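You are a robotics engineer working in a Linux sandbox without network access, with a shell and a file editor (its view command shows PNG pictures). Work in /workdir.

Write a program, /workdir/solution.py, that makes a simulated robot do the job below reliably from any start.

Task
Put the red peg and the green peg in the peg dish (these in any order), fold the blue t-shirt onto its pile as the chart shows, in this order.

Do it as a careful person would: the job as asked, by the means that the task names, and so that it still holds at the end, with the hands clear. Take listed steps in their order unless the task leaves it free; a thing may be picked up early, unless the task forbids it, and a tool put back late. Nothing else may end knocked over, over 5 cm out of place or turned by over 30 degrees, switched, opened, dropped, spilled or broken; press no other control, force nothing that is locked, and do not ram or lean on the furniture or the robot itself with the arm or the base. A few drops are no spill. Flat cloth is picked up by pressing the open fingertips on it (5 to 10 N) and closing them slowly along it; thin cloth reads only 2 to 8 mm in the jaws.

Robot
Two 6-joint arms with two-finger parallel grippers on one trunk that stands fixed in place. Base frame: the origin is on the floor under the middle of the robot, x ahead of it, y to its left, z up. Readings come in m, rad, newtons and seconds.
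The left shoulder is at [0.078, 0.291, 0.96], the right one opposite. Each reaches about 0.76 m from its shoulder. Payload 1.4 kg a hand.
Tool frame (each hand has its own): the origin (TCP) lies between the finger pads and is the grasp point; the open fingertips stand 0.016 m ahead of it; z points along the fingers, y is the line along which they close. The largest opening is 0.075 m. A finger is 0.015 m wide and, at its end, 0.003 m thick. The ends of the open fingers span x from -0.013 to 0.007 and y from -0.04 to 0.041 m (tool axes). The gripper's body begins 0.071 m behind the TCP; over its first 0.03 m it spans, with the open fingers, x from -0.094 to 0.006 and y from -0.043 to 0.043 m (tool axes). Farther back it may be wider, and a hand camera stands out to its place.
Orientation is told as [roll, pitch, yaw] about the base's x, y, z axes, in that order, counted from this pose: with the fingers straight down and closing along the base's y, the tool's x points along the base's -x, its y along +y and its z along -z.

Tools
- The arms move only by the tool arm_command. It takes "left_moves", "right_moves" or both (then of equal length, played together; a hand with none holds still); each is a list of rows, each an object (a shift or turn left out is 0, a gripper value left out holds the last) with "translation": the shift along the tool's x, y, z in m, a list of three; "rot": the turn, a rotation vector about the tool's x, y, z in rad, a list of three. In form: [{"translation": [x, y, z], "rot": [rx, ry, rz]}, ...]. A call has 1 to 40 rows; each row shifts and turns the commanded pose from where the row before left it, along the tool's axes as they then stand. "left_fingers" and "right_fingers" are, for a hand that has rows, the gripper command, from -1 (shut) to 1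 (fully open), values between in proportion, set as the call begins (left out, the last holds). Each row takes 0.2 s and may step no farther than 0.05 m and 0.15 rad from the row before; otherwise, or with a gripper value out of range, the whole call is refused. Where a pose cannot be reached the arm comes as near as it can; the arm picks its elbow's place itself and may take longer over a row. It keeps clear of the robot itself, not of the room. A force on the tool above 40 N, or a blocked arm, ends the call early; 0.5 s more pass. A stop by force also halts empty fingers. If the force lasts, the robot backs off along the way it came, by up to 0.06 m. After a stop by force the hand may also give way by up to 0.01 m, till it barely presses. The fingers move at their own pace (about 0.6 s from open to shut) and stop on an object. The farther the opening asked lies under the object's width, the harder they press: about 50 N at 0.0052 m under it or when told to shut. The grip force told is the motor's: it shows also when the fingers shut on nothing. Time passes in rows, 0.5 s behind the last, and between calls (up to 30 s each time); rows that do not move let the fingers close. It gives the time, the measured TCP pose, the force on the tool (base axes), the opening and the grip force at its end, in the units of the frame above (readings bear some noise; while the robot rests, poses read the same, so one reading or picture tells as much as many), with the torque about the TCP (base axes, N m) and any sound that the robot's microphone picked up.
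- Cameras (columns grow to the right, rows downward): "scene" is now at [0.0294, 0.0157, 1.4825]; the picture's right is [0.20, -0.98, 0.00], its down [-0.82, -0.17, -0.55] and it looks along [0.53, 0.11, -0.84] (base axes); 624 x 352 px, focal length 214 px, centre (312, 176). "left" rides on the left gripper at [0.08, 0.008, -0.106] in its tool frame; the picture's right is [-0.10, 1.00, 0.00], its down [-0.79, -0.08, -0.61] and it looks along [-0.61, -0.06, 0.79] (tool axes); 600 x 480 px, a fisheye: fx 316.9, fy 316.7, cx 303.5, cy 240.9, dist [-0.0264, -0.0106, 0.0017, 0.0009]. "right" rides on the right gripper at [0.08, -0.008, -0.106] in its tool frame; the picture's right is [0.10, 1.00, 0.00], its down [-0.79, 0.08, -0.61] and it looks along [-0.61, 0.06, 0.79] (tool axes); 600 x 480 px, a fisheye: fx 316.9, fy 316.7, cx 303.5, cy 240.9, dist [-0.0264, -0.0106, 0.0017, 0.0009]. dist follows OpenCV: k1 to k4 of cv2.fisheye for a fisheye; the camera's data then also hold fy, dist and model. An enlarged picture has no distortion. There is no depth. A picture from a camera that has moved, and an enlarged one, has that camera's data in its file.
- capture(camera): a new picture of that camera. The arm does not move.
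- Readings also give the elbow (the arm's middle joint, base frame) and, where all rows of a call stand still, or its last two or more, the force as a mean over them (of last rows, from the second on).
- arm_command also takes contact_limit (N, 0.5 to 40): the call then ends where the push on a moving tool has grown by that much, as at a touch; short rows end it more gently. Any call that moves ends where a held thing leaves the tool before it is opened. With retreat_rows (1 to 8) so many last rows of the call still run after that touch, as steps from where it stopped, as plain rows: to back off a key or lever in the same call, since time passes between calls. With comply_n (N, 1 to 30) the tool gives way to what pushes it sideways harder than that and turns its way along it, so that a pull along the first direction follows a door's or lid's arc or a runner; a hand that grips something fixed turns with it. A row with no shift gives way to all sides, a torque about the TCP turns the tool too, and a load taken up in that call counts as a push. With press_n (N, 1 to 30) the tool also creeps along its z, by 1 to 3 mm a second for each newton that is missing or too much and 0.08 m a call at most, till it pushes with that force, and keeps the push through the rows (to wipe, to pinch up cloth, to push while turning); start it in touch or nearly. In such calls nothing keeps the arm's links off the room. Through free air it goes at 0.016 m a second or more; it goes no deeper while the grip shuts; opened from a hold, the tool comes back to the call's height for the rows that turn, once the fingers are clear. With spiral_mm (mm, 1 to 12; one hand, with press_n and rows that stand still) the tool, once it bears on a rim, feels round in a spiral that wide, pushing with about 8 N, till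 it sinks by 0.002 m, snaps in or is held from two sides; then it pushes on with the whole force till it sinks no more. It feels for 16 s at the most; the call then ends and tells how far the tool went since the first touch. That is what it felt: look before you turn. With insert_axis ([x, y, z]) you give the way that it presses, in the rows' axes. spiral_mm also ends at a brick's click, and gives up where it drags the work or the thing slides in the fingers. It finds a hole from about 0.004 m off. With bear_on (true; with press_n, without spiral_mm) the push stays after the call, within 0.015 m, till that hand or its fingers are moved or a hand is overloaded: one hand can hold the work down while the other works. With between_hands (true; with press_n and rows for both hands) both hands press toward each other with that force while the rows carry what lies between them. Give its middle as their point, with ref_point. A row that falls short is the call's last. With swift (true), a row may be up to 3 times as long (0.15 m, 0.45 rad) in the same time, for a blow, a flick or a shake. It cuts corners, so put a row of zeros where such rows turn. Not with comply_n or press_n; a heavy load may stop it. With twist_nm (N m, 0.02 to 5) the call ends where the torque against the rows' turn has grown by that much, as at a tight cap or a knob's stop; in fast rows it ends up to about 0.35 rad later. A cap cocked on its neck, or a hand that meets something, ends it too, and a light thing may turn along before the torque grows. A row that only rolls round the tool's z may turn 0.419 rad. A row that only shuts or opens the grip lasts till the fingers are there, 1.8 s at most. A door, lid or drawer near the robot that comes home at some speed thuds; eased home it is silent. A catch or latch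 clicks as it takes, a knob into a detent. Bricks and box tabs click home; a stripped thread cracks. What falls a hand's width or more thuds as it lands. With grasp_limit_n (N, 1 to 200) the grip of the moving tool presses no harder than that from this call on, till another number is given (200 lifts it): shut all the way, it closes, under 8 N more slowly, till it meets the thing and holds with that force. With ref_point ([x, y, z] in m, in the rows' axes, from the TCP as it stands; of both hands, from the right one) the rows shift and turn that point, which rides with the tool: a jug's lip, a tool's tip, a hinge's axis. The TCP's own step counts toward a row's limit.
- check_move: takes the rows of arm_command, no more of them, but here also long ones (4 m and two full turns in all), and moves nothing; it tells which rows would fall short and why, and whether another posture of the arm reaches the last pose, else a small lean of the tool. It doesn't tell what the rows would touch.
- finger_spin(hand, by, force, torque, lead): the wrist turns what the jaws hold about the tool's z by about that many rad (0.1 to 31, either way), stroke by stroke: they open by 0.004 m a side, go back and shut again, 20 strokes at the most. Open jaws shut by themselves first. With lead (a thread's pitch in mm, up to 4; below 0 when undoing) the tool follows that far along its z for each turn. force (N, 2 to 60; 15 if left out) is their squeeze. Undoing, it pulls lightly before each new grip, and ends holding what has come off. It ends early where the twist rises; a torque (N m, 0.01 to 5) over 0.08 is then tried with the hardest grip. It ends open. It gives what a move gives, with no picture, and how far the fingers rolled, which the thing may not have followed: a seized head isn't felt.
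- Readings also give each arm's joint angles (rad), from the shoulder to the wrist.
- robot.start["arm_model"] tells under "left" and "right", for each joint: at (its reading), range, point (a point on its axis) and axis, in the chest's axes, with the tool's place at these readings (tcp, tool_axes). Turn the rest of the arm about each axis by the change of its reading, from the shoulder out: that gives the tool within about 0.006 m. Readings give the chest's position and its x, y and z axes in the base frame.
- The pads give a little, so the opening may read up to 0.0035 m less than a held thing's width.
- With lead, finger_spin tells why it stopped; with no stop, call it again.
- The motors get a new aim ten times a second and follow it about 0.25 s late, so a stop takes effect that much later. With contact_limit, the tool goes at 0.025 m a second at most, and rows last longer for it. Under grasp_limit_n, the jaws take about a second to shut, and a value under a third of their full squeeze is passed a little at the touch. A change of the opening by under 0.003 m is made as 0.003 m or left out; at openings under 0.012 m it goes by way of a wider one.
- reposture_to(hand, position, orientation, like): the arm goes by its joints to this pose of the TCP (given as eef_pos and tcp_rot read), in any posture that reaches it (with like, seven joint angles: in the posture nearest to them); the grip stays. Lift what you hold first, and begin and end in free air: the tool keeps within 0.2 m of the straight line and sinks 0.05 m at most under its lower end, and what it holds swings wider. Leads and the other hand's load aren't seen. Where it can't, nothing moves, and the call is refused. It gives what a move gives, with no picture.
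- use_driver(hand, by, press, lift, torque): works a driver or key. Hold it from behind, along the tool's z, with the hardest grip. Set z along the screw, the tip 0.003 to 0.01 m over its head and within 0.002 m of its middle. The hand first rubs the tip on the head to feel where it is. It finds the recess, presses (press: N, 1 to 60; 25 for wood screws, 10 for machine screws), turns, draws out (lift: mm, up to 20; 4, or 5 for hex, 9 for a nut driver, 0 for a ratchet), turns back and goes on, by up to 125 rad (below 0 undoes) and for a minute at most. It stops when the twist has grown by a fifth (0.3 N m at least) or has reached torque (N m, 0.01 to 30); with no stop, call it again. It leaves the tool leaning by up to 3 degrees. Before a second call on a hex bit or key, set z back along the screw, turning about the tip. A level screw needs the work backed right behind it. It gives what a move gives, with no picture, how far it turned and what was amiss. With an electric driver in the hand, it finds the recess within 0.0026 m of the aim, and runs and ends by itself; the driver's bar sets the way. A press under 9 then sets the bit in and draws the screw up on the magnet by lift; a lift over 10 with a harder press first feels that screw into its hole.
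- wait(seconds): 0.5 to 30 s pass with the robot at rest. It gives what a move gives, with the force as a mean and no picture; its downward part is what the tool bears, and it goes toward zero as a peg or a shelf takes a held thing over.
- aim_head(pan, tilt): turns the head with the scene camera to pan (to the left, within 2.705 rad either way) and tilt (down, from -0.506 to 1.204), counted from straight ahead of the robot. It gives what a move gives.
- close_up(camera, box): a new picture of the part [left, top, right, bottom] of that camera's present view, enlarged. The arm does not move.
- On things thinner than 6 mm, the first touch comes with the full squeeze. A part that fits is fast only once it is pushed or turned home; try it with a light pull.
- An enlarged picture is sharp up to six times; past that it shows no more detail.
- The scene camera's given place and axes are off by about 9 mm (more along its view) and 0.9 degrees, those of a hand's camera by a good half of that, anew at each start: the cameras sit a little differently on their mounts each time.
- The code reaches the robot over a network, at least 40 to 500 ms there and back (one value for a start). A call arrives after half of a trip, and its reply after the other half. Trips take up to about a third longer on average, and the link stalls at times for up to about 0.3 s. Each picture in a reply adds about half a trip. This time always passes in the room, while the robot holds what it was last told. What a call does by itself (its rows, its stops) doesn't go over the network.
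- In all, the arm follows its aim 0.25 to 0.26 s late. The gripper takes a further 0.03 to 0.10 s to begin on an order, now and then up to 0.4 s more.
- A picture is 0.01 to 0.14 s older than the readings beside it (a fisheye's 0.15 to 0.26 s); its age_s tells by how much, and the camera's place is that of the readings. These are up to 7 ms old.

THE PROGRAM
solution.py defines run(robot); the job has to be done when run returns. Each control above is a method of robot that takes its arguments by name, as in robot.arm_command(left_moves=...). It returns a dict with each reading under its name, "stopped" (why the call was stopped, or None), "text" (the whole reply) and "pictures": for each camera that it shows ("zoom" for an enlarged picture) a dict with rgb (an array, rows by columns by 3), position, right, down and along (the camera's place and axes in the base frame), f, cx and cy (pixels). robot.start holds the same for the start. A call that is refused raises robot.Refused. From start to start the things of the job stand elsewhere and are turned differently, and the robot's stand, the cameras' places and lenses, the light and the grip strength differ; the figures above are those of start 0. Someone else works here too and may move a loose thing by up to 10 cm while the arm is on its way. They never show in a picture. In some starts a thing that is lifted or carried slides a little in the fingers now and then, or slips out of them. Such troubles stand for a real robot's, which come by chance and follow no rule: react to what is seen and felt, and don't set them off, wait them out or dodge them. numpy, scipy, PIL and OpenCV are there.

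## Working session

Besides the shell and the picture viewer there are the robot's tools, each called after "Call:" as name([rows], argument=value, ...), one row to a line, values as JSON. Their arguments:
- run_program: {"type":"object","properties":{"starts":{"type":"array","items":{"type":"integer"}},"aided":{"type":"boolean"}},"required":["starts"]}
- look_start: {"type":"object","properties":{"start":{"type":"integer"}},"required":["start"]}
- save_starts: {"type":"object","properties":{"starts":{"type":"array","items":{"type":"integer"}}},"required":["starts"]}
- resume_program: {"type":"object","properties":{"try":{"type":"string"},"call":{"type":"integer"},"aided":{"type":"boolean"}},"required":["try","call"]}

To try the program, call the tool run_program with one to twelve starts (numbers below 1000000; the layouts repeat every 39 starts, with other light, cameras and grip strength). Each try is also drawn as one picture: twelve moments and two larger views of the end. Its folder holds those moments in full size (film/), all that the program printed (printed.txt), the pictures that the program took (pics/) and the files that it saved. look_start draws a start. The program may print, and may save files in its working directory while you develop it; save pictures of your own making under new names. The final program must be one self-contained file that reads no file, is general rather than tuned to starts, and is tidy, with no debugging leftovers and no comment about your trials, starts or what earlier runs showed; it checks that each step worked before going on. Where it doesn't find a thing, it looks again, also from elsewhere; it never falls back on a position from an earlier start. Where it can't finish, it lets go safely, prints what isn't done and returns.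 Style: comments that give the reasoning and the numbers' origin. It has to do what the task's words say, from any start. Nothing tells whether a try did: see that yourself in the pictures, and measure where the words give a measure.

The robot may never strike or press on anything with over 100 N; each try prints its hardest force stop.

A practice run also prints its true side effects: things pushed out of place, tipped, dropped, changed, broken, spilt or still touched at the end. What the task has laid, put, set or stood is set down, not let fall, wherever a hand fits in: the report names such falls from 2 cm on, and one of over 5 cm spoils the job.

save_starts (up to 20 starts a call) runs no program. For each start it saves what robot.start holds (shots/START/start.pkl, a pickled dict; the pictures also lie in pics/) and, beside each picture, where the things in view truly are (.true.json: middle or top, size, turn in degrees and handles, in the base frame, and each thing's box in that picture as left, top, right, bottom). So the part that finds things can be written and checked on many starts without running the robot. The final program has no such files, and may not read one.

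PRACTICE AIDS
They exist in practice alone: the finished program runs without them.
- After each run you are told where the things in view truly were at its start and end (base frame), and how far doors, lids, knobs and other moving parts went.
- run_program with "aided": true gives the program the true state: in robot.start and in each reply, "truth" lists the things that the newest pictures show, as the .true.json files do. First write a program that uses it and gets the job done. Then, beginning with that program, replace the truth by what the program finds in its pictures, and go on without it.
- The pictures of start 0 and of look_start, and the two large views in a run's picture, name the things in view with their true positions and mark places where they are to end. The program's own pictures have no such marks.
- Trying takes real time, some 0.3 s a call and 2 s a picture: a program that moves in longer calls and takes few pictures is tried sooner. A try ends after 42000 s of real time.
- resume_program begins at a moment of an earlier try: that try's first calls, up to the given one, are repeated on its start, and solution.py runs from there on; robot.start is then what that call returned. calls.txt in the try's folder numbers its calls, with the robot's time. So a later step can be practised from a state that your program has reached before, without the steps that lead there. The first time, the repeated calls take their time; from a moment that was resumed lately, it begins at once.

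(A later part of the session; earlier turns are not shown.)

View /workdir/view/a.png

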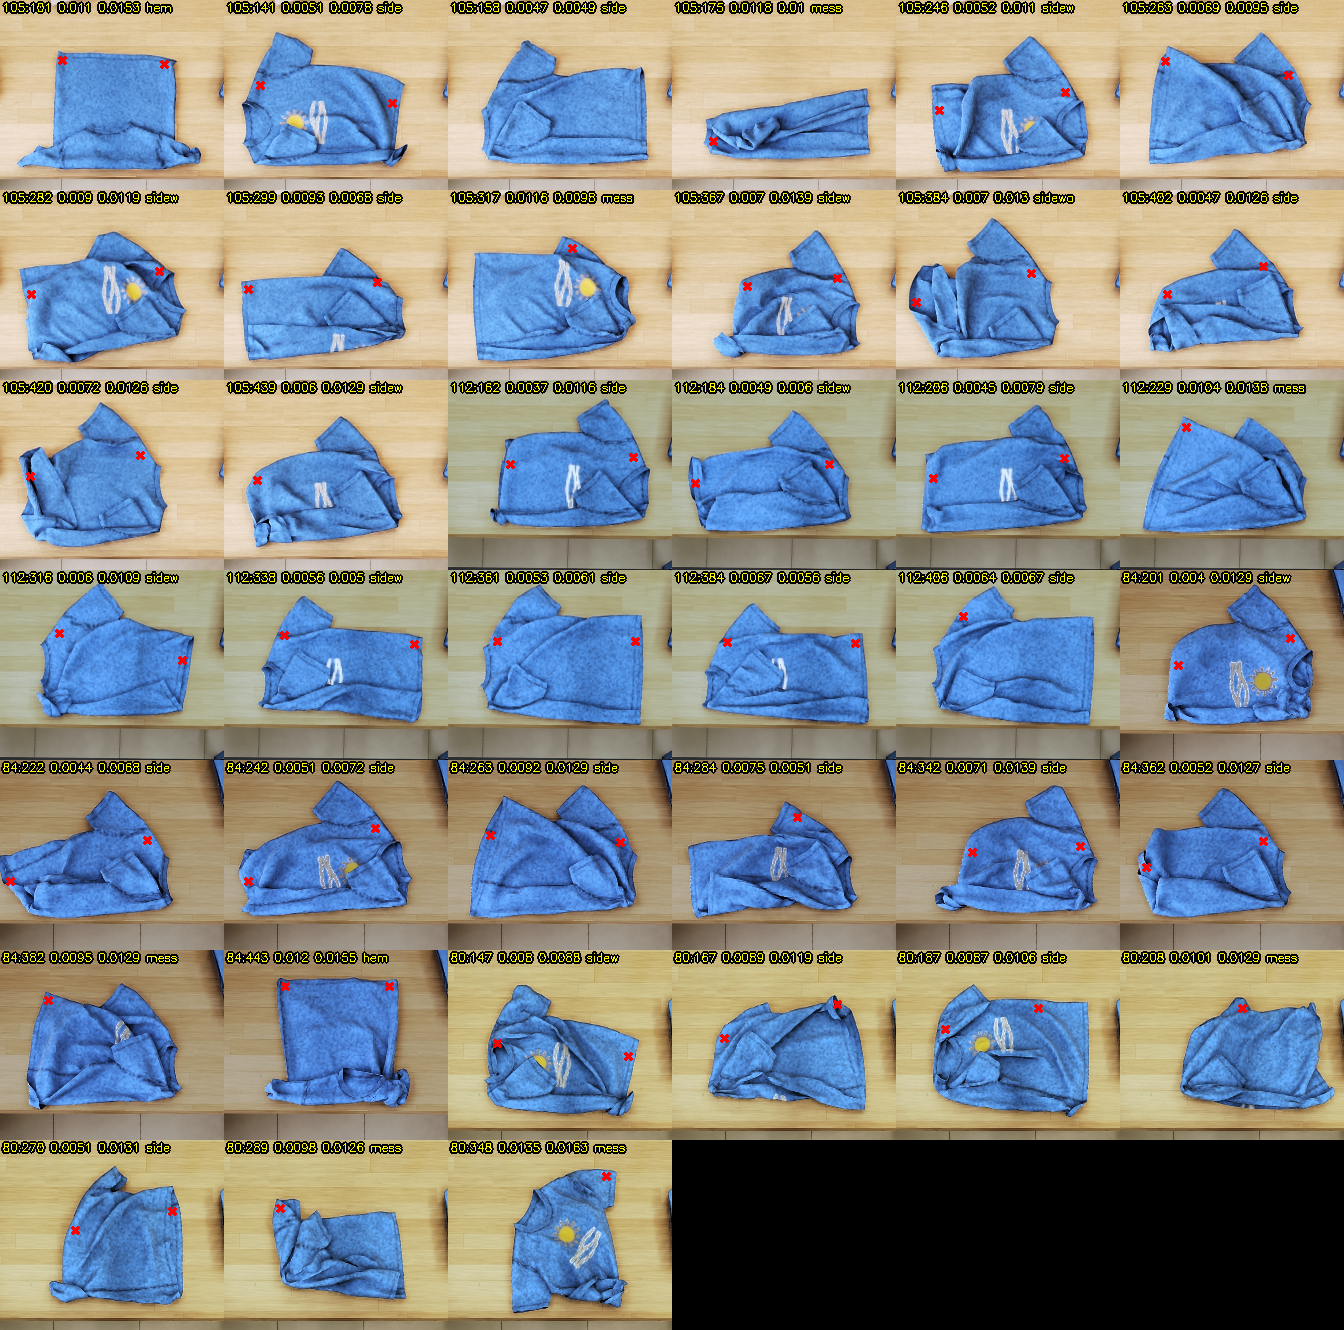

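View /workdir/view/b.png

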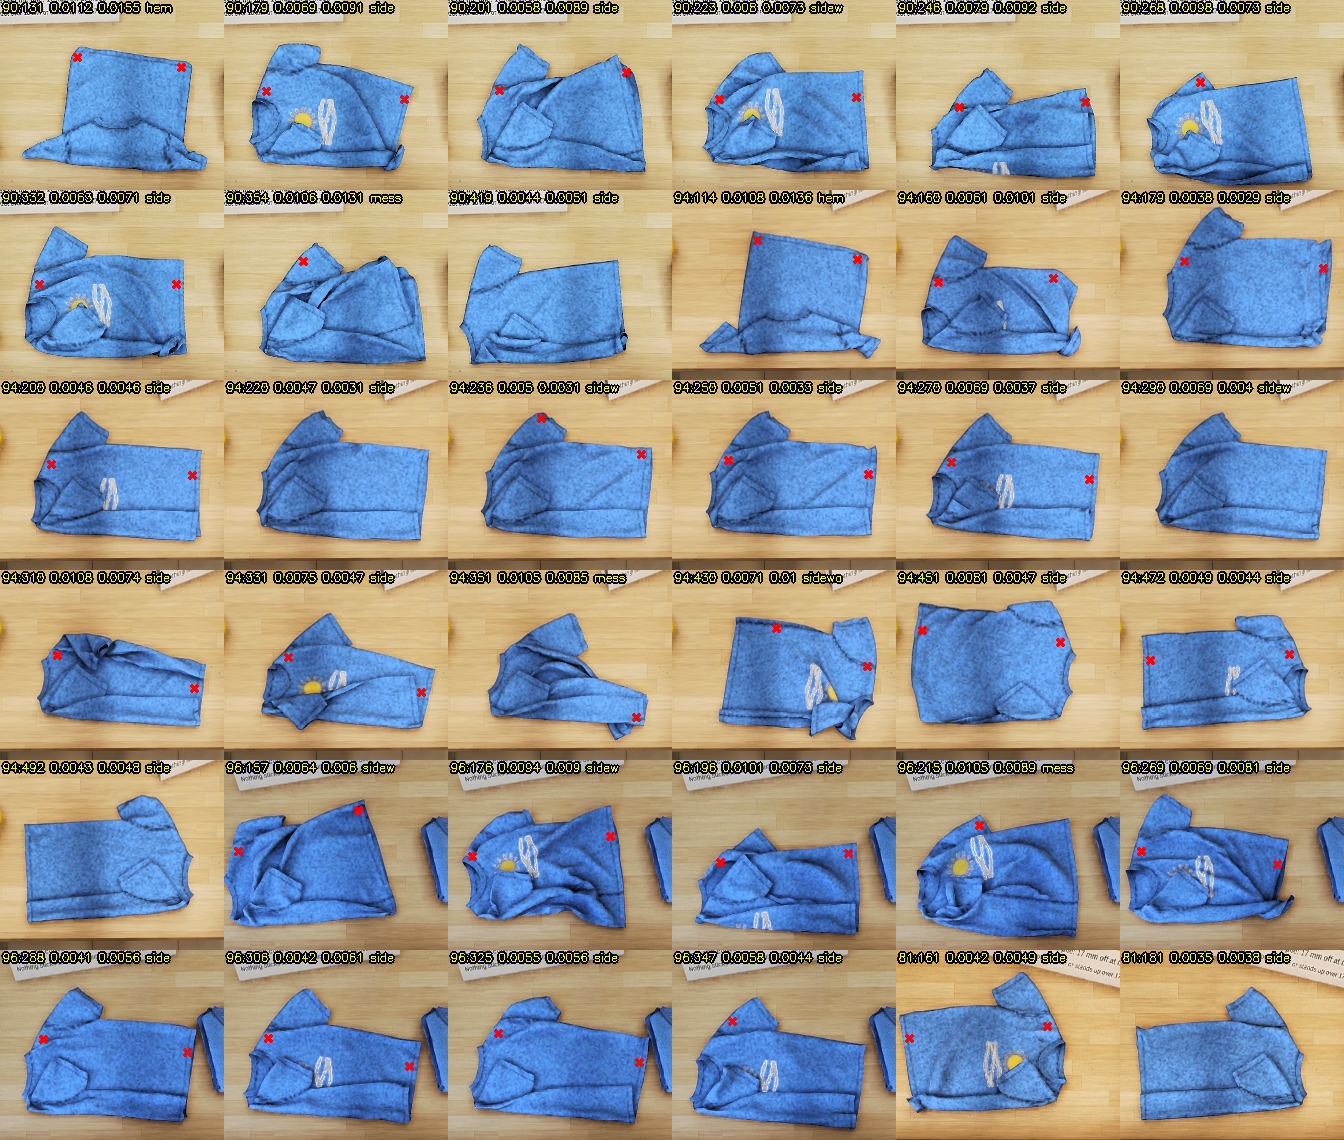

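```bash
cd /workdir && ls && wc -l p/* && cat e.py && ls keep
```

```text
build.sh
e.py
e1.py
e2.py
e3.py
e4.py
e5.py
emu.sh
keep
log.txt
old
p
pics
rep.sh
runs
shots
sim
solution.py
src
start0
tools
view
    61 p/a_head.py
   101 p/b_kin.py
   197 p/c_plan.py
   230 p/d_see.py
   201 p/e_arms.py
   164 p/f_pegs.py
   216 p/f_push.py
   158 p/g_cloth.py
   344 p/h_spread.py
   193 p/i_fold.py
    24 p/j_run.py
  1889 total
END = 1798559755; PEEK, CAP = False, (END - _T0) / 60 - 15
import types
def zoom(body, pile, tag):
    body.park(); body.scene(pile.middle + 0.17 * heading(np.arange(8) * np.pi / 4)); tell(body, tag); slabs(body)
_far = fold_far_side
def fold_far_side(*a):
    globals().update(CAP=(END - _T0) / 60); return _far(*a)
_put = put_on_pile
def put_on_pile(body, stage):
    globals().update(PEEK=True); _put(body, stage); side_look(body, stage.pile); globals().update(PEEK=False)
_restore = Stage.restore
def restore(s):
    _restore(s); on_pile(s.body, s.pile); note('TRUTH', true(s.body))
Stage.restore = restore
def side_look(body, pile):
    """hand-camera views of the pile from low angles"""
    goals = {}
    for hand in BOTH:
        tip = at_height(pile.middle + [-0.1, 0.17 * SIDE[hand]], PILE_TOP + 0.09)
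        q = inverse(hand, tip, tool_axes(-0.9 * SIDE[hand], 1.0))
        if np.all(q > JOINT_MIN) and np.all(q < JOINT_MAX): goals[hand] = q
    with contextlib.suppress(Trouble):
        body.transit(goals, opening=FULL_OPENING); peek(body, goals)
    body.park()
def main(robot):
    emu = "EMU" in globals(); flat = _os.environ.get('FLAT')
    if not flat and robot.start.get('t', 9) is not None and robot.start.get('t', 9) < 1: return _run(robot)
    if emu:
        for k, p in enumerate(EMU.pegs): p[0][:2] = np.array(EMU.L['dish'][:2]) + [0, 0.04 * k - 0.02]
    body = resumed(robot); table = Table(body); stage = Stage(body, table)
    if emu and flat:
        globals().update(TOLERANCE=0.06)
        stage.clear(); EMU.cl.place(stage.at(0.01), bearing(int(flat) * stage.along), False); EMU.cl.settle(0.2)
        fold_shirt(body, stage)
    else:
        globals().update(PEEK=True, CAP=60)
        if area(stage.shirt()) > 0.06:
            turn_round(body, stage, fold_hem_up(body, stage, types.SimpleNamespace(hem_hand=1, up=np.array([0.05, 1.0]))))
        else: turn_round(body, stage, -stage.out)
        put_on_pile(body, stage)
    note('TRUTH', true(body)); side_look(body, stage.pile); note('ALL DONE')
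039_start105
039_start110
039_start112
039_start78
039_start79
039_start80
039_start81
039_start84
039_start85
039_start90
039_start94
039_start96
```

```bash
cd /workdir && cat p/g_cloth.py p/h_spread.py
```

```text
# ---------------------------------------------------------------- handling cloth
PINCH_OPENING, PINCH_FORCE = 0.04, 6.0    # the ridge between the jaws is half the opening high
PINCH_TILT = 0.45                         # fingers that lean more slide over the cloth
PINCH_REACH = 0.565                       # from the waist, with that tilt
HOVER = 0.07                              # fingertips pass over any fold at this height


def within(cloth, tip, least=0.022):
    """The point nearest to a tip of the cloth at which both fingertips are on it."""
    inner = MAP_POINTS[grown(cloth, -0.014)]
    gaps = length(inner - tip)
    return inner[np.argmin(np.where(gaps > least, gaps, 1))]


def chord(cloth, point, direction):
    """The first and the last place at which a line through a point lies on the cloth."""
    line = point + np.arange(-0.5, 0.5, CELL / 2)[:, None] * direction
    line = line[sample(cloth.astype(float), line) > 0.5]
    if not len(line):
        raise Slip('the shirt does not lie as it should')
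    return line[[0, -1]]


def seen_shift(view, cloth, point, guess, level):
    """How far the cloth round a point lies, in a hand's view, from where a map has it."""
    near = CELL * np.stack(np.mgrid[-32:33, -32:33], -1)
    around = point + guess + CELL * np.stack(np.mgrid[-50:51, -50:51], -1)
    shape = sample(cloth.astype(float), point + near)
    weight = np.exp(-(length(near) / 0.045) ** 2)
    blue = sample(cloth_map(view, level).astype(float), around)
    known = view.on_level(level, ~view.hidden, points=around)[0]
    misfit = sum(cv2.matchTemplate(a.astype(np.float32), b.astype(np.float32), cv2.TM_CCORR)
                 for a, b in ((known * blue, weight * (1 - shape)), (known * (1 - blue), weight * shape)))
    shifts = CELL * np.stack(np.mgrid[-18:19, -18:19], -1)
    misfit = misfit / weight.sum() + 20 * length(shifts) ** 2       # along a straight edge, stay
    note('shift', guess + shifts.reshape(-1, 2)[np.argmin(misfit)], 'misfit', misfit.min())  #dev
    return guess + shifts.reshape(-1, 2)[np.argmin(misfit)]


def reaches(body, hand, point, closing, slack):
    """Whether a hand can pinch there; a grip that tilts too much or is hemmed in costs more than 2."""
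    return np.any(grips(body.room, hand, at_height(point + body.offset(hand), TABLE), closing, slack, PINCH_TILT)[0] < 2)


def pinch(body, cloth, picks, level=TABLE + 0.003, force=PINCH_FORCE, spin=0.0):
    """Pinch the cloth up at {hand: (point of a map, direction of the jaws' travel, slack of that)}.

    On the way down each hand's camera tells where that hand has its point, which is added to
    its offsets. Returns the points of the map that the hands have come to.
    """
    options = [(np.zeros(1), q[None]) for q in body.joints()]
    for hand, (point, closing, slack) in picks.items():
        options[hand] = grips(body.room, hand, at_height(point + body.offset(hand), level - 0.003),
                              closing, slack, PINCH_TILT, spin)
    for wider in (0, 1.5 * MARGIN, 3 * MARGIN, np.inf):
        poses = best_pair(options, [HOVER * (hand in picks) for hand in BOTH], wider)
        if poses is None:
            raise Blocked('the cloth is out of reach')
        with contextlib.suppress(Blocked):
            body.transit({hand: shifted(hand, poses[hand], HOVER * UP) for hand in picks}, opening=PINCH_OPENING)
            break
    places = {}
    for hand, (point, _, _) in picks.items():
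        guess = body.offset(hand)
        body.offsets[hand].append(seen_shift(body.hand_view(hand), cloth, point, guess, level))
        tip, body.pinched[hand], _ = forward(hand, poses[hand])
        places[hand] = tip + at_height(body.offsets[hand][-1] - guess, 0.0)
        note('hover', hand, point, 'closing', np.degrees(bearing(body.pinched[hand][:, 1])), 'tilt', np.arccos(-body.pinched[hand][2, 2]))  #dev
    body.press(places, force)
    body.fingers(picks, 0.0)
    peek(body, picks); note('reads', body.opening(LEFT), body.opening(RIGHT))  #dev
    check_hold(body, picks)
    return {hand: body.tip(hand)[:2] - body.offsets[hand][-1] for hand in picks}


def holds(body, hand):
    """Shut jaws read nothing, and one fold of the shirt 0.002 m."""
    return 0.001 < body.opening(hand) < 0.025


def check_hold(body, hands):
    if not all(holds(body, hand) for hand in hands):
        raise Slip('the cloth is not in the fingers')


def finer(knots):
    """Four even steps from each row of a table to the next."""
    steps = np.linspace(0, len(knots) - 1, 4 * len(knots) - 3)[1:]
    return np.stack([np.interp(steps, np.arange(len(knots)), column) for column in knots.T], -1)


def carry(body, stops, speed=0.35, wrists=None):
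    """Lead the held cloth through {hand: points}; the hands tilt as their reach requires.

    Two hands swing round their middle. They turn with the line between them, unless wrists
    tells for each hand and stop its spin about the upright and the vector by which it leans, in rad.
    """
    hands = sorted(stops)
    knots = np.stack([np.vstack([body.tip(hand), stops[hand]]) for hand in hands], 1)
    middle, half = knots.mean(1), knots[:, 0] - knots.mean(1)
    values = np.c_[middle, length(half[:, :2]), np.unwrap(bearing(half)), half[:, 2]]
    steps = finer(values)
    half = at_height(steps[:, 3:4] * heading(steps[:, 4]), steps[:, 5])
    axes = {}
    for hand in hands:
        turns = np.c_[steps[:, 4] - values[0, 4], np.zeros((len(steps), 2))] if wrists is None else finer(np.vstack([np.zeros(3), wrists[hand]]))
        axes[hand] = np.array([leaned(turned(body.pinched[hand], turn[0]), turn[1:]) for turn in turns])
        body.pinched[hand] = turned(body.pinched[hand], turns[-1, 0])
    body.lead({hand: steps[:, :3] + sign * half for hand, sign in zip(hands, (1, -1))},
              0.012 if wrists is None else 0.04, axes, speed=speed)
    check_hold(body, hands)


def withdraw(body, hands, wipes=None):
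    """Open the fingers, draw them off the ridge along their own line, and park the hands.

    Or else they wipe across the ridge by a vector, so that the rear finger lays it flat.
    """
    hands = [hand for hand in hands if not body.parked(hand)]
    if not hands:
        return
    body.fingers(hands, 0.03)
    tracks = {hand: body.tip(hand) + (np.outer([0.01, 0.03, 0.055], unit(0.3 * UP - body.pose(hand)[1][:, 2])) if wipes is None else
                                      at_height(np.outer([0.3, 0.6, 0.9, 1, 1], wipes[hand]), [0, 0, 0, 0.01, 0.05]))
              for hand in hands}
    body.lead(tracks, 0.05, speed=0.2 if wipes is None else 0.14)
    peek(body, hands)  #dev
    body.park(hands)


def spread_of(body):
    return length(body.tip(LEFT) - body.tip(RIGHT))


def abreast(middle, way, spread):
    """Places of the two hands, some way apart, that go side by side along a way toward the robot."""
    return {hand: middle - SIDE[hand] * spread / 2 * across(way) for hand in BOTH}


def lift(body, places, height):
    """Lift the shirt clear of the table, and bring the hands to {hand: place} at a height."""
    clear = max(TABLE + 0.18, *(body.tip(hand)[2] for hand in places))
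    carry(body, {hand: [at_height(body.tip(hand), clear), at_height(place, TABLE + height)]
                 for hand, place in places.items()}, speed=0.4)


def lay(body, ends, way, hung, laid, lowest=0.018, first=()):
    """Lay some length of the hanging shirt down while the hands go along a way to {hand: place}.

    The face that looks along the way goes down. The hands run ahead of the cloth at first, so
    that it leaves the table at 60 degrees and is drawn out flat. Each stop, also of those that
    come first, is a distance from the end and a height.
    """
    stops = [*first, (laid, hung + 0.01), (laid - 0.025, hung - 0.03), (0.23 * laid, hung - 0.49 * laid), (0.0, hung - 0.92 * laid)]
    carry(body, {hand: [at_height(end - back * way, TABLE + max(height, lowest)) for back, height in stops]
                 for hand, end in ends.items()}, speed=0.3)


# ---------------------------------------------------------------- spreading the shirt
# The outline of half the shirt as it lies flat: distance from the middle line, height above the hem.
PATTERN = np.array([[0.04, 0], [0.148, 0], [0.15, 0.245], [0.19, 0.23], [0.245, 0.305], [0.137, 0.378], [0.052, 0.423]])
HALF_BODY, SHIRT_LENGTH = PATTERN[2, 0], PATTERN[-1, 1]
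LONGEST = 0.52                                  # the shirt's diagonal: it hangs no lower than this
FOLDED_WIDTH, FOLDED_LENGTH = 0.18, 0.22        # as the chart and the pile have them
FOLD = FOLDED_WIDTH / 2 + 0.007                 # of the near side; this leaves the far side more to fold in
PATIENCE = 470.0                                # robot's time after which it gives up, s; two or three fresh starts
TOLERANCE = 0.025                               # by the task, for the size and for the edges on the pile


class Stage:
    """The place on the table where the shirt is worked on, lying sideways, with the pile and the dish.

    "out" runs across the shirt, away from the robot, and "along" to the left.
    """

    def __init__(self, body, table):
        self.body, self.table = body, table
        self.pile = find_pile(body, table)
        self.dish = Box(body, 'dish', dish_map, DISH_SIZE, DISH_RIM, *rectangle(table.dish)[::2])
        x, y, turn = (a.ravel() for a in np.meshgrid(
            np.arange(0.25, 0.6, 0.01), np.arange(-0.36, 0.36, 0.015), np.arange(-1.0, 0.55, 0.1)))
        middle = np.stack([x, y], -1)

        def spots(outs, alongs):
            return placed(np.array(list(itertools.product(outs, alongs))), middle, turn)

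        covered = spots([-0.1, 0, 0.1, 0.2, 0.25], np.linspace(-0.23, 0.23, 5))
        cost = (beyond(0.025 - sample(distance_to(table.chart), covered)).max(1)
                + 3 * beyond(0.005 - sample(table.depth, covered)).max(1)
                + 2 * beyond(0.27 - spots([-0.11], [-0.18, 0.18])[..., 0]).max(1) + 0.05 * turn ** 2)
        for hand in BOTH:
            corners = np.hstack([spots([0.137], [0.197 * SIDE[hand]]), spots([0.18], [0.14 * SIDE[hand]])])
            cost += 6 * beyond(length(corners - WAIST[hand, :2]) - 0.48).max(1) ** 2
        best = np.argmin(cost)
        self.middle, self.out, self.along = middle[best], heading(turn[best]), across(heading(turn[best]))
        self.near = max(-0.1, 0.04 - sample(table.depth, self.middle))     # loose cloth slides off an edge
        self.hem_hand = None                # on whose side the hem lay when the shirt was last turned over
        note('stage', self.middle, turn[best], 'cost', cost[best])  #dev

    def at(self, out, along=0.0):
        """A place on the stage, as the hands reckon it."""
        offset = (self.body.offset(LEFT) + self.body.offset(RIGHT)) / 2
        return self.middle + offset + out * self.out + along * self.along

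    def shirt(self, height=0.003):
        """Map of the shirt, from a picture of the stage or else of the whole table."""
        for region in (self.middle + np.array([[-0.2, -0.38], [0.36, 0.38], [-0.2, 0.38], [0.36, -0.38]]), None):
            self.view = self.body.scene(region)
            allowed = ~grown(self.pile.cover, 0.012) & ~self.table.chart & (self.table.depth > -0.06)
            if found := parts(cloth_map(self.view, TABLE + height) & allowed & (length(MAP_POINTS) < 0.95), 0.006):
                tell(self.body, 'seen')  #dev
                return found[0]
        raise Trouble('the shirt is not in sight')

    def free(self, *things):
        """Map of the distance to the chart, some other things, and the table's edge."""
        return np.minimum(distance_to(np.any([self.table.chart, *things], 0)), self.table.depth + 0.03)

    def clear(self):
        """Slide the pile and the dish out of the 0.26 m to either side that the shirt takes."""
        for box, side, other in ((self.pile, -1, self.dish), (self.dish, 1, self.pile)):
            def gap(middle, angle):
                return np.min(side * (placed(CORNERS * box.size, middle, angle) - self.middle) @ self.along, -1)

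            def cost(middle, angle):
                return (beyond(0.285 - gap(middle, angle)) + 0.2 * box.from_home(middle, angle)
                        + beyond(0.05 - sample(self.table.depth, middle)) + beyond(0.32 - middle[..., 0]))

            if gap(box.middle, box.angle) < 0.25:
                if box is self.pile:
                    box.drag(cost)
                else:
                    box.push(cost, self.free(other.map, self.shirt()))

    def restore(self):
        for box, other in ((self.pile, self.dish), (self.dish, self.pile)):
            box.push(lambda middle, angle: beyond(box.from_home(middle, angle) - 0.012), self.free(other.map))


class Lie:
    """How the shirt lies, by the outline of its far side: its hem's middle, and its ways across and up."""

    def __init__(self, cloth, stage):
        start = MAP_POINTS[cloth].mean(0) + 0.08 * stage.out, bearing(stage.out)
        edge = along_border(PATTERN, 0.016) - [0.1, 0.2]
        # Shoulder and armpit tell best how it lies; the hem's corner or the cuff may be tucked under.
        upper, inner = edge[(edge[:, 0] < 0.11) & (edge[:, 1] > -0.1)], edge[edge[:, 0] < 0.08]
        fits = [fit_shape(cloth, upper * [1, -SIDE[hand]], *start, 0.12, 0.4) for hand in BOTH]
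        self.hem_hand = int(np.argmin([fit[0] - 0.002 * (hand == stage.hem_hand) for hand, fit in enumerate(fits)]))
        rough, middle, angle = fits[self.hem_hand]
        whole = fit_shape(cloth, inner * [1, -SIDE[self.hem_hand]], middle, angle, 0.012, 0.12)
        # A smooth side fits within 0.005 m, and any other outline within some 0.012 m.
        self.smooth = whole[0] < 0.0085
        middle, angle = whole[1:] if self.smooth else (middle, angle)
        self.cloth, self.out = cloth, heading(angle)
        self.up = -SIDE[self.hem_hand] * across(self.out)
        self.origin = middle - 0.1 * self.out - 0.2 * self.up
        self.sideways = (self.smooth or rough < 0.0095) and area(cloth) > 0.06
        hem = along_border(np.array([[-0.1, 1], [0.1, 1], [0.1, -1], [-0.1, -1]]) * [1, HALF_BODY], 0.016)
        self.hem_far = not self.sideways and area(cloth) > 0.09 and fit_shape(cloth, hem, *start, 0.12, 0.6)[0] < 0.0105
        point, inward, straight = straight_side(cloth, -self.out)
        self.fold, self.inward = point, -inward
        folds = np.array([(self.at(0, up) - point) @ self.inward for up in (0.0, SHIRT_LENGTH)])
        self.narrow = area(cloth) < 0.078 or folds[1] < FOLD - TOLERANCE
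        self.neat = self.smooth and area(cloth) > 0.085 and straight > 0.22 and np.all(np.abs(folds - FOLD) < TOLERANCE)
        note('lie: misfit', rough, whole[0], 'sideways' if self.sideways else 'hem far' if self.hem_far else 'mess', 'area', area(cloth), 'hem', self.hem_hand, 'turn', np.degrees(angle), 'straight', straight, 'folds', folds, 'neat', self.neat)  #dev

    def at(self, out, up):
        return self.origin + out * self.out + up * self.up


def hanging(body, stage):
    """How far the shirt hangs below the two hands at most, and at the median; and whether its print shows."""
    view, tips = body.scene(), np.array([body.tip(hand) for hand in BOTH])
    line = np.linspace(tips[0] + at_height(0.06 * stage.along, 0.0), tips[1] - at_height(0.06 * stage.along, 0.0), 100)
    drops = np.arange(0.03, tips[0, 2] - TABLE + 0.03, 0.004)
    pixels = view.pixels(line - drops[:, None, None] * UP)
    columns, rows = np.moveaxis(np.clip(pixels, 0, np.array(view.blue.shape[::-1]) - 1).astype(int), -1, 0)
    shown = sample(grown(stage.pile.cover, 0.02).astype(float), view.cast(pixels, TABLE)) == 0
    lowest = np.sort(np.max((view.blue[rows, columns] & shown) * drops[:, None], 0))
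    suns = np.count_nonzero((view.sun[rows, columns] & shown)[drops < 0.27])
    note('hung', lowest[-3], 'median', np.median(lowest), 'low quarter', lowest[25], 'sun', suns, 'spread', length(tips[0] - tips[-1])); look(body, 'hung')  #dev
    return lowest[-3], np.median(lowest), suns > 15


def draw_taut(body, middle, way, height):
    """Lift the shirt by both hands and part them till it is taut. Returns how far apart they are."""
    lift(body, abreast(middle, way, max(spread_of(body), 0.2)), height)
    # Taut cloth holds the soft arms back by about half of a step.
    while (spread := spread_of(body)) < LONGEST - 0.03:
        carry(body, {hand: [at_height(place, TABLE + height)] for hand, place in abreast(middle, way, spread + 0.045).items()})
        note('spread', spread, 'gain', spread_of(body) - spread)  #dev
        if spread_of(body) < spread + 0.031:
            break
    return spread_of(body) - 0.015


def from_tip(stage, cloth, hands, direction=None):
    """The cloth's outline from the tip on that stands out the most in a direction, or else from the middle."""
    border, middle = outline(grown(grown(cloth, -0.007), 0.007)), MAP_POINTS[cloth].mean(0)
    reach = length(border[:, None] - WAIST[hands, :2])
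    worth = (length(border - middle) if direction is None else (border - middle) @ unit(direction))
    worth -= 2 * (beyond(reach.min(1) - PINCH_REACH - 0.01) + beyond(0.02 - sample(stage.table.depth, border))
                  + beyond(0.27 - border[:, 0]))
    return np.roll(border, -np.argmax(ndimage.uniform_filter1d(worth, 5, mode='wrap')), 0)


def pick_at(cloth, tip):
    point = within(cloth, tip)
    return point, bearing(across(tip - point)), np.pi / 2


def take_tip(body, stage, cloth, direction):
    """Pinch one tip of the lying shirt. Returns the hand that has it."""
    tip = from_tip(stage, cloth, BOTH, direction)[0]
    hand = int(np.argmin(length(tip - WAIST[:, :2])))
    pinch(body, cloth, {hand: pick_at(cloth, tip)})
    return hand


def trail(body, stage, holder, lowest):
    """Hang the shirt from one hand, and draw it out across the table till the hand is at some height."""
    way = SIDE[holder] * stage.along
    end = stage.at(stage.near + 0.12) + 0.25 * way
    lift(body, {holder: end - 0.44 * way}, LONGEST - 0.01)
    lay(body, {holder: end}, way, 0.46, 0.44, lowest)


def take_lowest(body, stage, holder):
    """Pinch with the other hand the tip that hangs lowest from one."""
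    trail(body, stage, holder, 0.07)
    other, cloth = 1 - holder, stage.shirt()
    pinch(body, cloth, {other: pick_at(cloth, from_tip(stage, cloth, [other], SIDE[other] * stage.along)[0])})
    return other


def lay_doubled(body, stage, holder, spread):
    """Lay down the shirt that hangs by opposite corners, with its lowest tips out, and let go of one of them."""
    side, other = SIDE[holder], 1 - holder
    ends = abreast(stage.at(stage.near, side * min(0.15 - spread / 2, 0)), -stage.out, spread)
    lay(body, ends, -stage.out, 0.285, np.clip(0.53 - ends[holder][0], 0.18, 0.285), 0.08)
    # The hand that keeps its grip leans out of the head's view of the cloth.
    carry(body, {other: [at_height(stage.at(stage.near + 0.03, -side * min(spread / 2, 0.17)), TABLE + 0.03)],
                 holder: [at_height(ends[holder], TABLE + 0.08)]}, wrists=[[np.r_[0, 0.6 * side * stage.along]]] * 2)
    withdraw(body, [other])


def take_neighbour(body, stage, holder):
    """Pinch the corner next to the held one, which is the farthest tip on that hand's side.

    Table shows on the line from a sleeve to the hem. Then the shoulder is taken instead, which
    lies 0.155 m farther round; by its sleeve the shirt would hang too long to be laid down.
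    """
    side, other, cloth = SIDE[holder], 1 - holder, stage.shirt()
    border = from_tip(stage, cloth, [other], stage.out + 0.3 * side * stage.along)
    tip, way = border[0], unit(body.tip(holder)[:2] - border[0])
    beside = (tip + np.linspace(0.08, 0.15, 8)[:, None, None] * way
              + np.linspace(0.015, 0.035, 5)[:, None] * side * across(way))
    light = stage.view.on_level(TABLE, stage.view.light, points=beside)[0]
    bare = np.mean((sample(cloth.astype(float), beside) < 0.5) & (light > np.log(70)))
    note('ROUND neighbour bare', bare, 'tip', tip)  #dev
    if bare > 0.25:
        border = border[::-int(side)]
        tip = border[np.argmax(length(border - tip) > 0.155)]
    pinch(body, cloth, {other: pick_at(cloth, tip)})
    return other


def take_far_end(body, stage, holder, spread):
    """Lay down sideways the shirt that hangs by one end, and pinch the other end of the holder's side."""
    side, other = SIDE[holder], 1 - holder
    way = heading(bearing(side * stage.along) + 0.15 * side)
    inward, end = side * across(way), stage.at(0.12, 0.23 * side)
    # Each stop is a distance from the end, one toward the robot, and a height. The nearer hand
    # comes down half way, since farther on it would be under the other arm.
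    stops = {holder: [(0.4, 0, 0.44), (0.4, 0, 0.395), (0.375, 0, 0.355), (0.2, 0, 0.25), (0.02, 0, 0.07)]}
    stops[other] = [(back, spread, height) for back, _, height in stops[holder][:-1]] + [(0.17, 0.75 * spread, 0.03)]
    carry(body, {hand: [at_height(end - back * way + near * inward, TABLE + height) for back, near, height in stops[hand]]
                 for hand in BOTH}, speed=0.3)
    withdraw(body, [other])
    cloth = stage.shirt()
    tip = chord(cloth, body.tip(holder)[:2] - body.offset(holder) + 0.03 * inward, way)[0]
    pinch(body, cloth, {other: (within(cloth, tip + 0.022 * way, 0.0), bearing(inward), np.pi / 2)})
    return other


def lay_toward(body, stage, ends, out, hung):
    """Lay the hanging shirt down toward the robot, till the hands are at {hand: place}, and let it go.

    A sleeve hangs up to 0.1 m lower than the body, curled toward the robot, and is brushed out over
    the table first, from as far out as the chart allows. The body is drawn 0.03 m, which smooths it.
    Returns whether the print went down.
    """
    far = min(min((stage.at(0.305) - end) @ out, sample(distance_to(stage.table.chart), end + 0.25 * out) + 0.235)
              for end in ends.values())
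    lift(body, {hand: end + far * out for hand, end in ends.items()}, hung + 0.12)
    face_down, laid = hanging(body, stage)[2], min(hung + 0.03, far - 0.025)
    lay(body, ends, -out, hung, laid, first=[(far - 0.01, hung + 0.08), (laid + 0.015, hung + 0.055)])
    look(body, 'laid')  #dev
    withdraw(body, BOTH)
    return face_down


def open_up(body, stage, newer):
    """Pass the shirt from corner to corner till it hangs by one of its sides, and lay it down.

    Both hands hold it, and the one with the older grip goes for the next corner. How the shirt
    hangs tells what they hold: by PATTERN, its median drop is under 0.22 m from a diagonal,
    which spans 0.38 m or more, 0.22 to 0.34 m from a side, and more from the hem, which is
    0.26 m wide between the pinches.
    """
    stage.hem_hand = None
    for _ in range(4):
        spread = draw_taut(body, stage.at(0.16), -stage.out, 0.48)
        deepest, median, _ = hanging(body, stage)
        diagonal = median < (0.235 if spread > 0.365 else 0.2)
        note('ROUND', 'diagonal' if diagonal else 'end' if median > 0.3 and spread < 0.31 else 'side', 'newer', newer)  #dev
        if deepest < 0.21:
            break                       # a pinch has caught two parts of the shirt
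        if diagonal:
            lay_doubled(body, stage, newer, spread)
            newer = take_neighbour(body, stage, newer)
        elif median > 0.3 and spread < 0.31:
            newer = take_far_end(body, stage, newer, spread)
        else:
            lay_toward(body, stage, abreast(stage.at(max(stage.near, -0.085)), -stage.out, spread), stage.out, 0.26)
            break
    put_down(body, stage)


def take_hem(body, stage, cloth):
    """Pinch both corners of a hem that lies on the far side."""
    pinch(body, cloth, {hand: pick_at(cloth, from_tip(stage, cloth, [hand], stage.out + SIDE[hand] * stage.along)[0])
                        for hand in BOTH})


def turn_over(body, stage, lie):
    """Lift the shirt by the line on which its far side is to be folded, and lay it down toward the robot.

    That turns it over, with that side and its sleeve folded in on top, and what lay creased on the
    near side falls open. Returns whether it then lies face down.
    """
    # The ridge in the fingers falls outward by some 0.015 m when it is let go. Where the shirt lies
    # narrow its near side covers that line, so then it is only taken by its edge.
    line = HALF_BODY - 0.025 if lie.narrow else FOLD - 0.015
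    stage.hem_hand = lie.hem_hand
    hem, shoulder = chord(lie.cloth, lie.at(line, 0.2), lie.up) + np.outer([0.018, -0.022], lie.up)
    side = (chord(lie.cloth, hem + 0.01 * lie.up, lie.out)[1] - hem) @ lie.out
    hem += np.clip(side - (HALF_BODY - line), -0.02, 0.02) * lie.out
    pinch(body, lie.cloth, {lie.hem_hand: (hem, bearing(lie.out), 0.4), 1 - lie.hem_hand: (shoulder, bearing(lie.out), 0.4)})
    # The shoulders need the most reach later on, so it is laid as far toward the hem's side as
    # leaves the near hem corner within reach of the other hand.
    shifts = SIDE[lie.hem_hand] * np.linspace(-0.06, 0.03, 10)
    corners = stage.at(-0.075, shifts[:, None] + 0.18 * SIDE[lie.hem_hand])
    shift = shifts[np.argmin(np.abs(length(corners - WAIST[1 - lie.hem_hand, :2]) - 0.56))]
    # The shoulders lie a little farther out, which leaves both hands room there when the hem comes up.
    out = heading(bearing(stage.out) + 0.07 * SIDE[lie.hem_hand])
    # It also lies as near to the robot as gives a hand 0.05 m between the far sleeve and the chart.
    room = sample(distance_to(stage.table.chart), stage.at(0.26, shift - 0.1 * SIDE[lie.hem_hand]))
    ends = abreast(stage.at(np.clip(room - 0.05, -0.027, 0) - 0.078, shift), -out, spread_of(body) + 0.012)
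    return lay_toward(body, stage, ends, out, min(HALF_BODY + line + 0.006, 0.26))


def put_down(body, stage):
    """Lay on the stage what the hands still hold up, and park them open."""
    held = [hand for hand in BOTH if holds(body, hand) and body.tip(hand)[2] > TABLE + 0.035]
    withdraw(body, [hand for hand in BOTH if hand not in held])
    with contextlib.suppress(Slip):
        if len(held) == 2:
            lay_toward(body, stage, abreast(stage.at(0.0), -stage.out, min(spread_of(body), 0.4)), stage.out, 0.26)
        elif held:
            trail(body, stage, held[0], 0.02)
    withdraw(body, BOTH)


def spread_out(body, stage):
    """Work on the shirt till it lies face down with its near side folded in."""
    face_down, turns = False, 0
    # Of a shirt that has been laid down the farthest tip is a free one; after a miss another is taken.
    directions = itertools.chain([None], itertools.cycle(stage.out + np.outer([0, 1, 0, -1], stage.along)))
    for _ in range(40):
        lie = Lie(stage.shirt(), stage)
        if lie.neat and face_down:
            return
        # Where four turns have not smoothed it, it has a twist that only a fresh start takes out.
        face_down, turns = False, turns + 1 if lie.sideways and (turns < 4 or lie.neat) else 0
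        if body.reading['t'] > PATIENCE + 60 * bool(turns):
            break
        try:
            if turns:
                face_down = turn_over(body, stage, lie)
            elif lie.hem_far:
                take_hem(body, stage, lie.cloth)
                open_up(body, stage, RIGHT)
            else:
                open_up(body, stage, take_lowest(body, stage, take_tip(body, stage, lie.cloth, next(directions))))
        except Slip as slip:
            note('SLIP', slip)  #dev
            put_down(body, stage)
    raise Trouble('the shirt could not be spread out')
```

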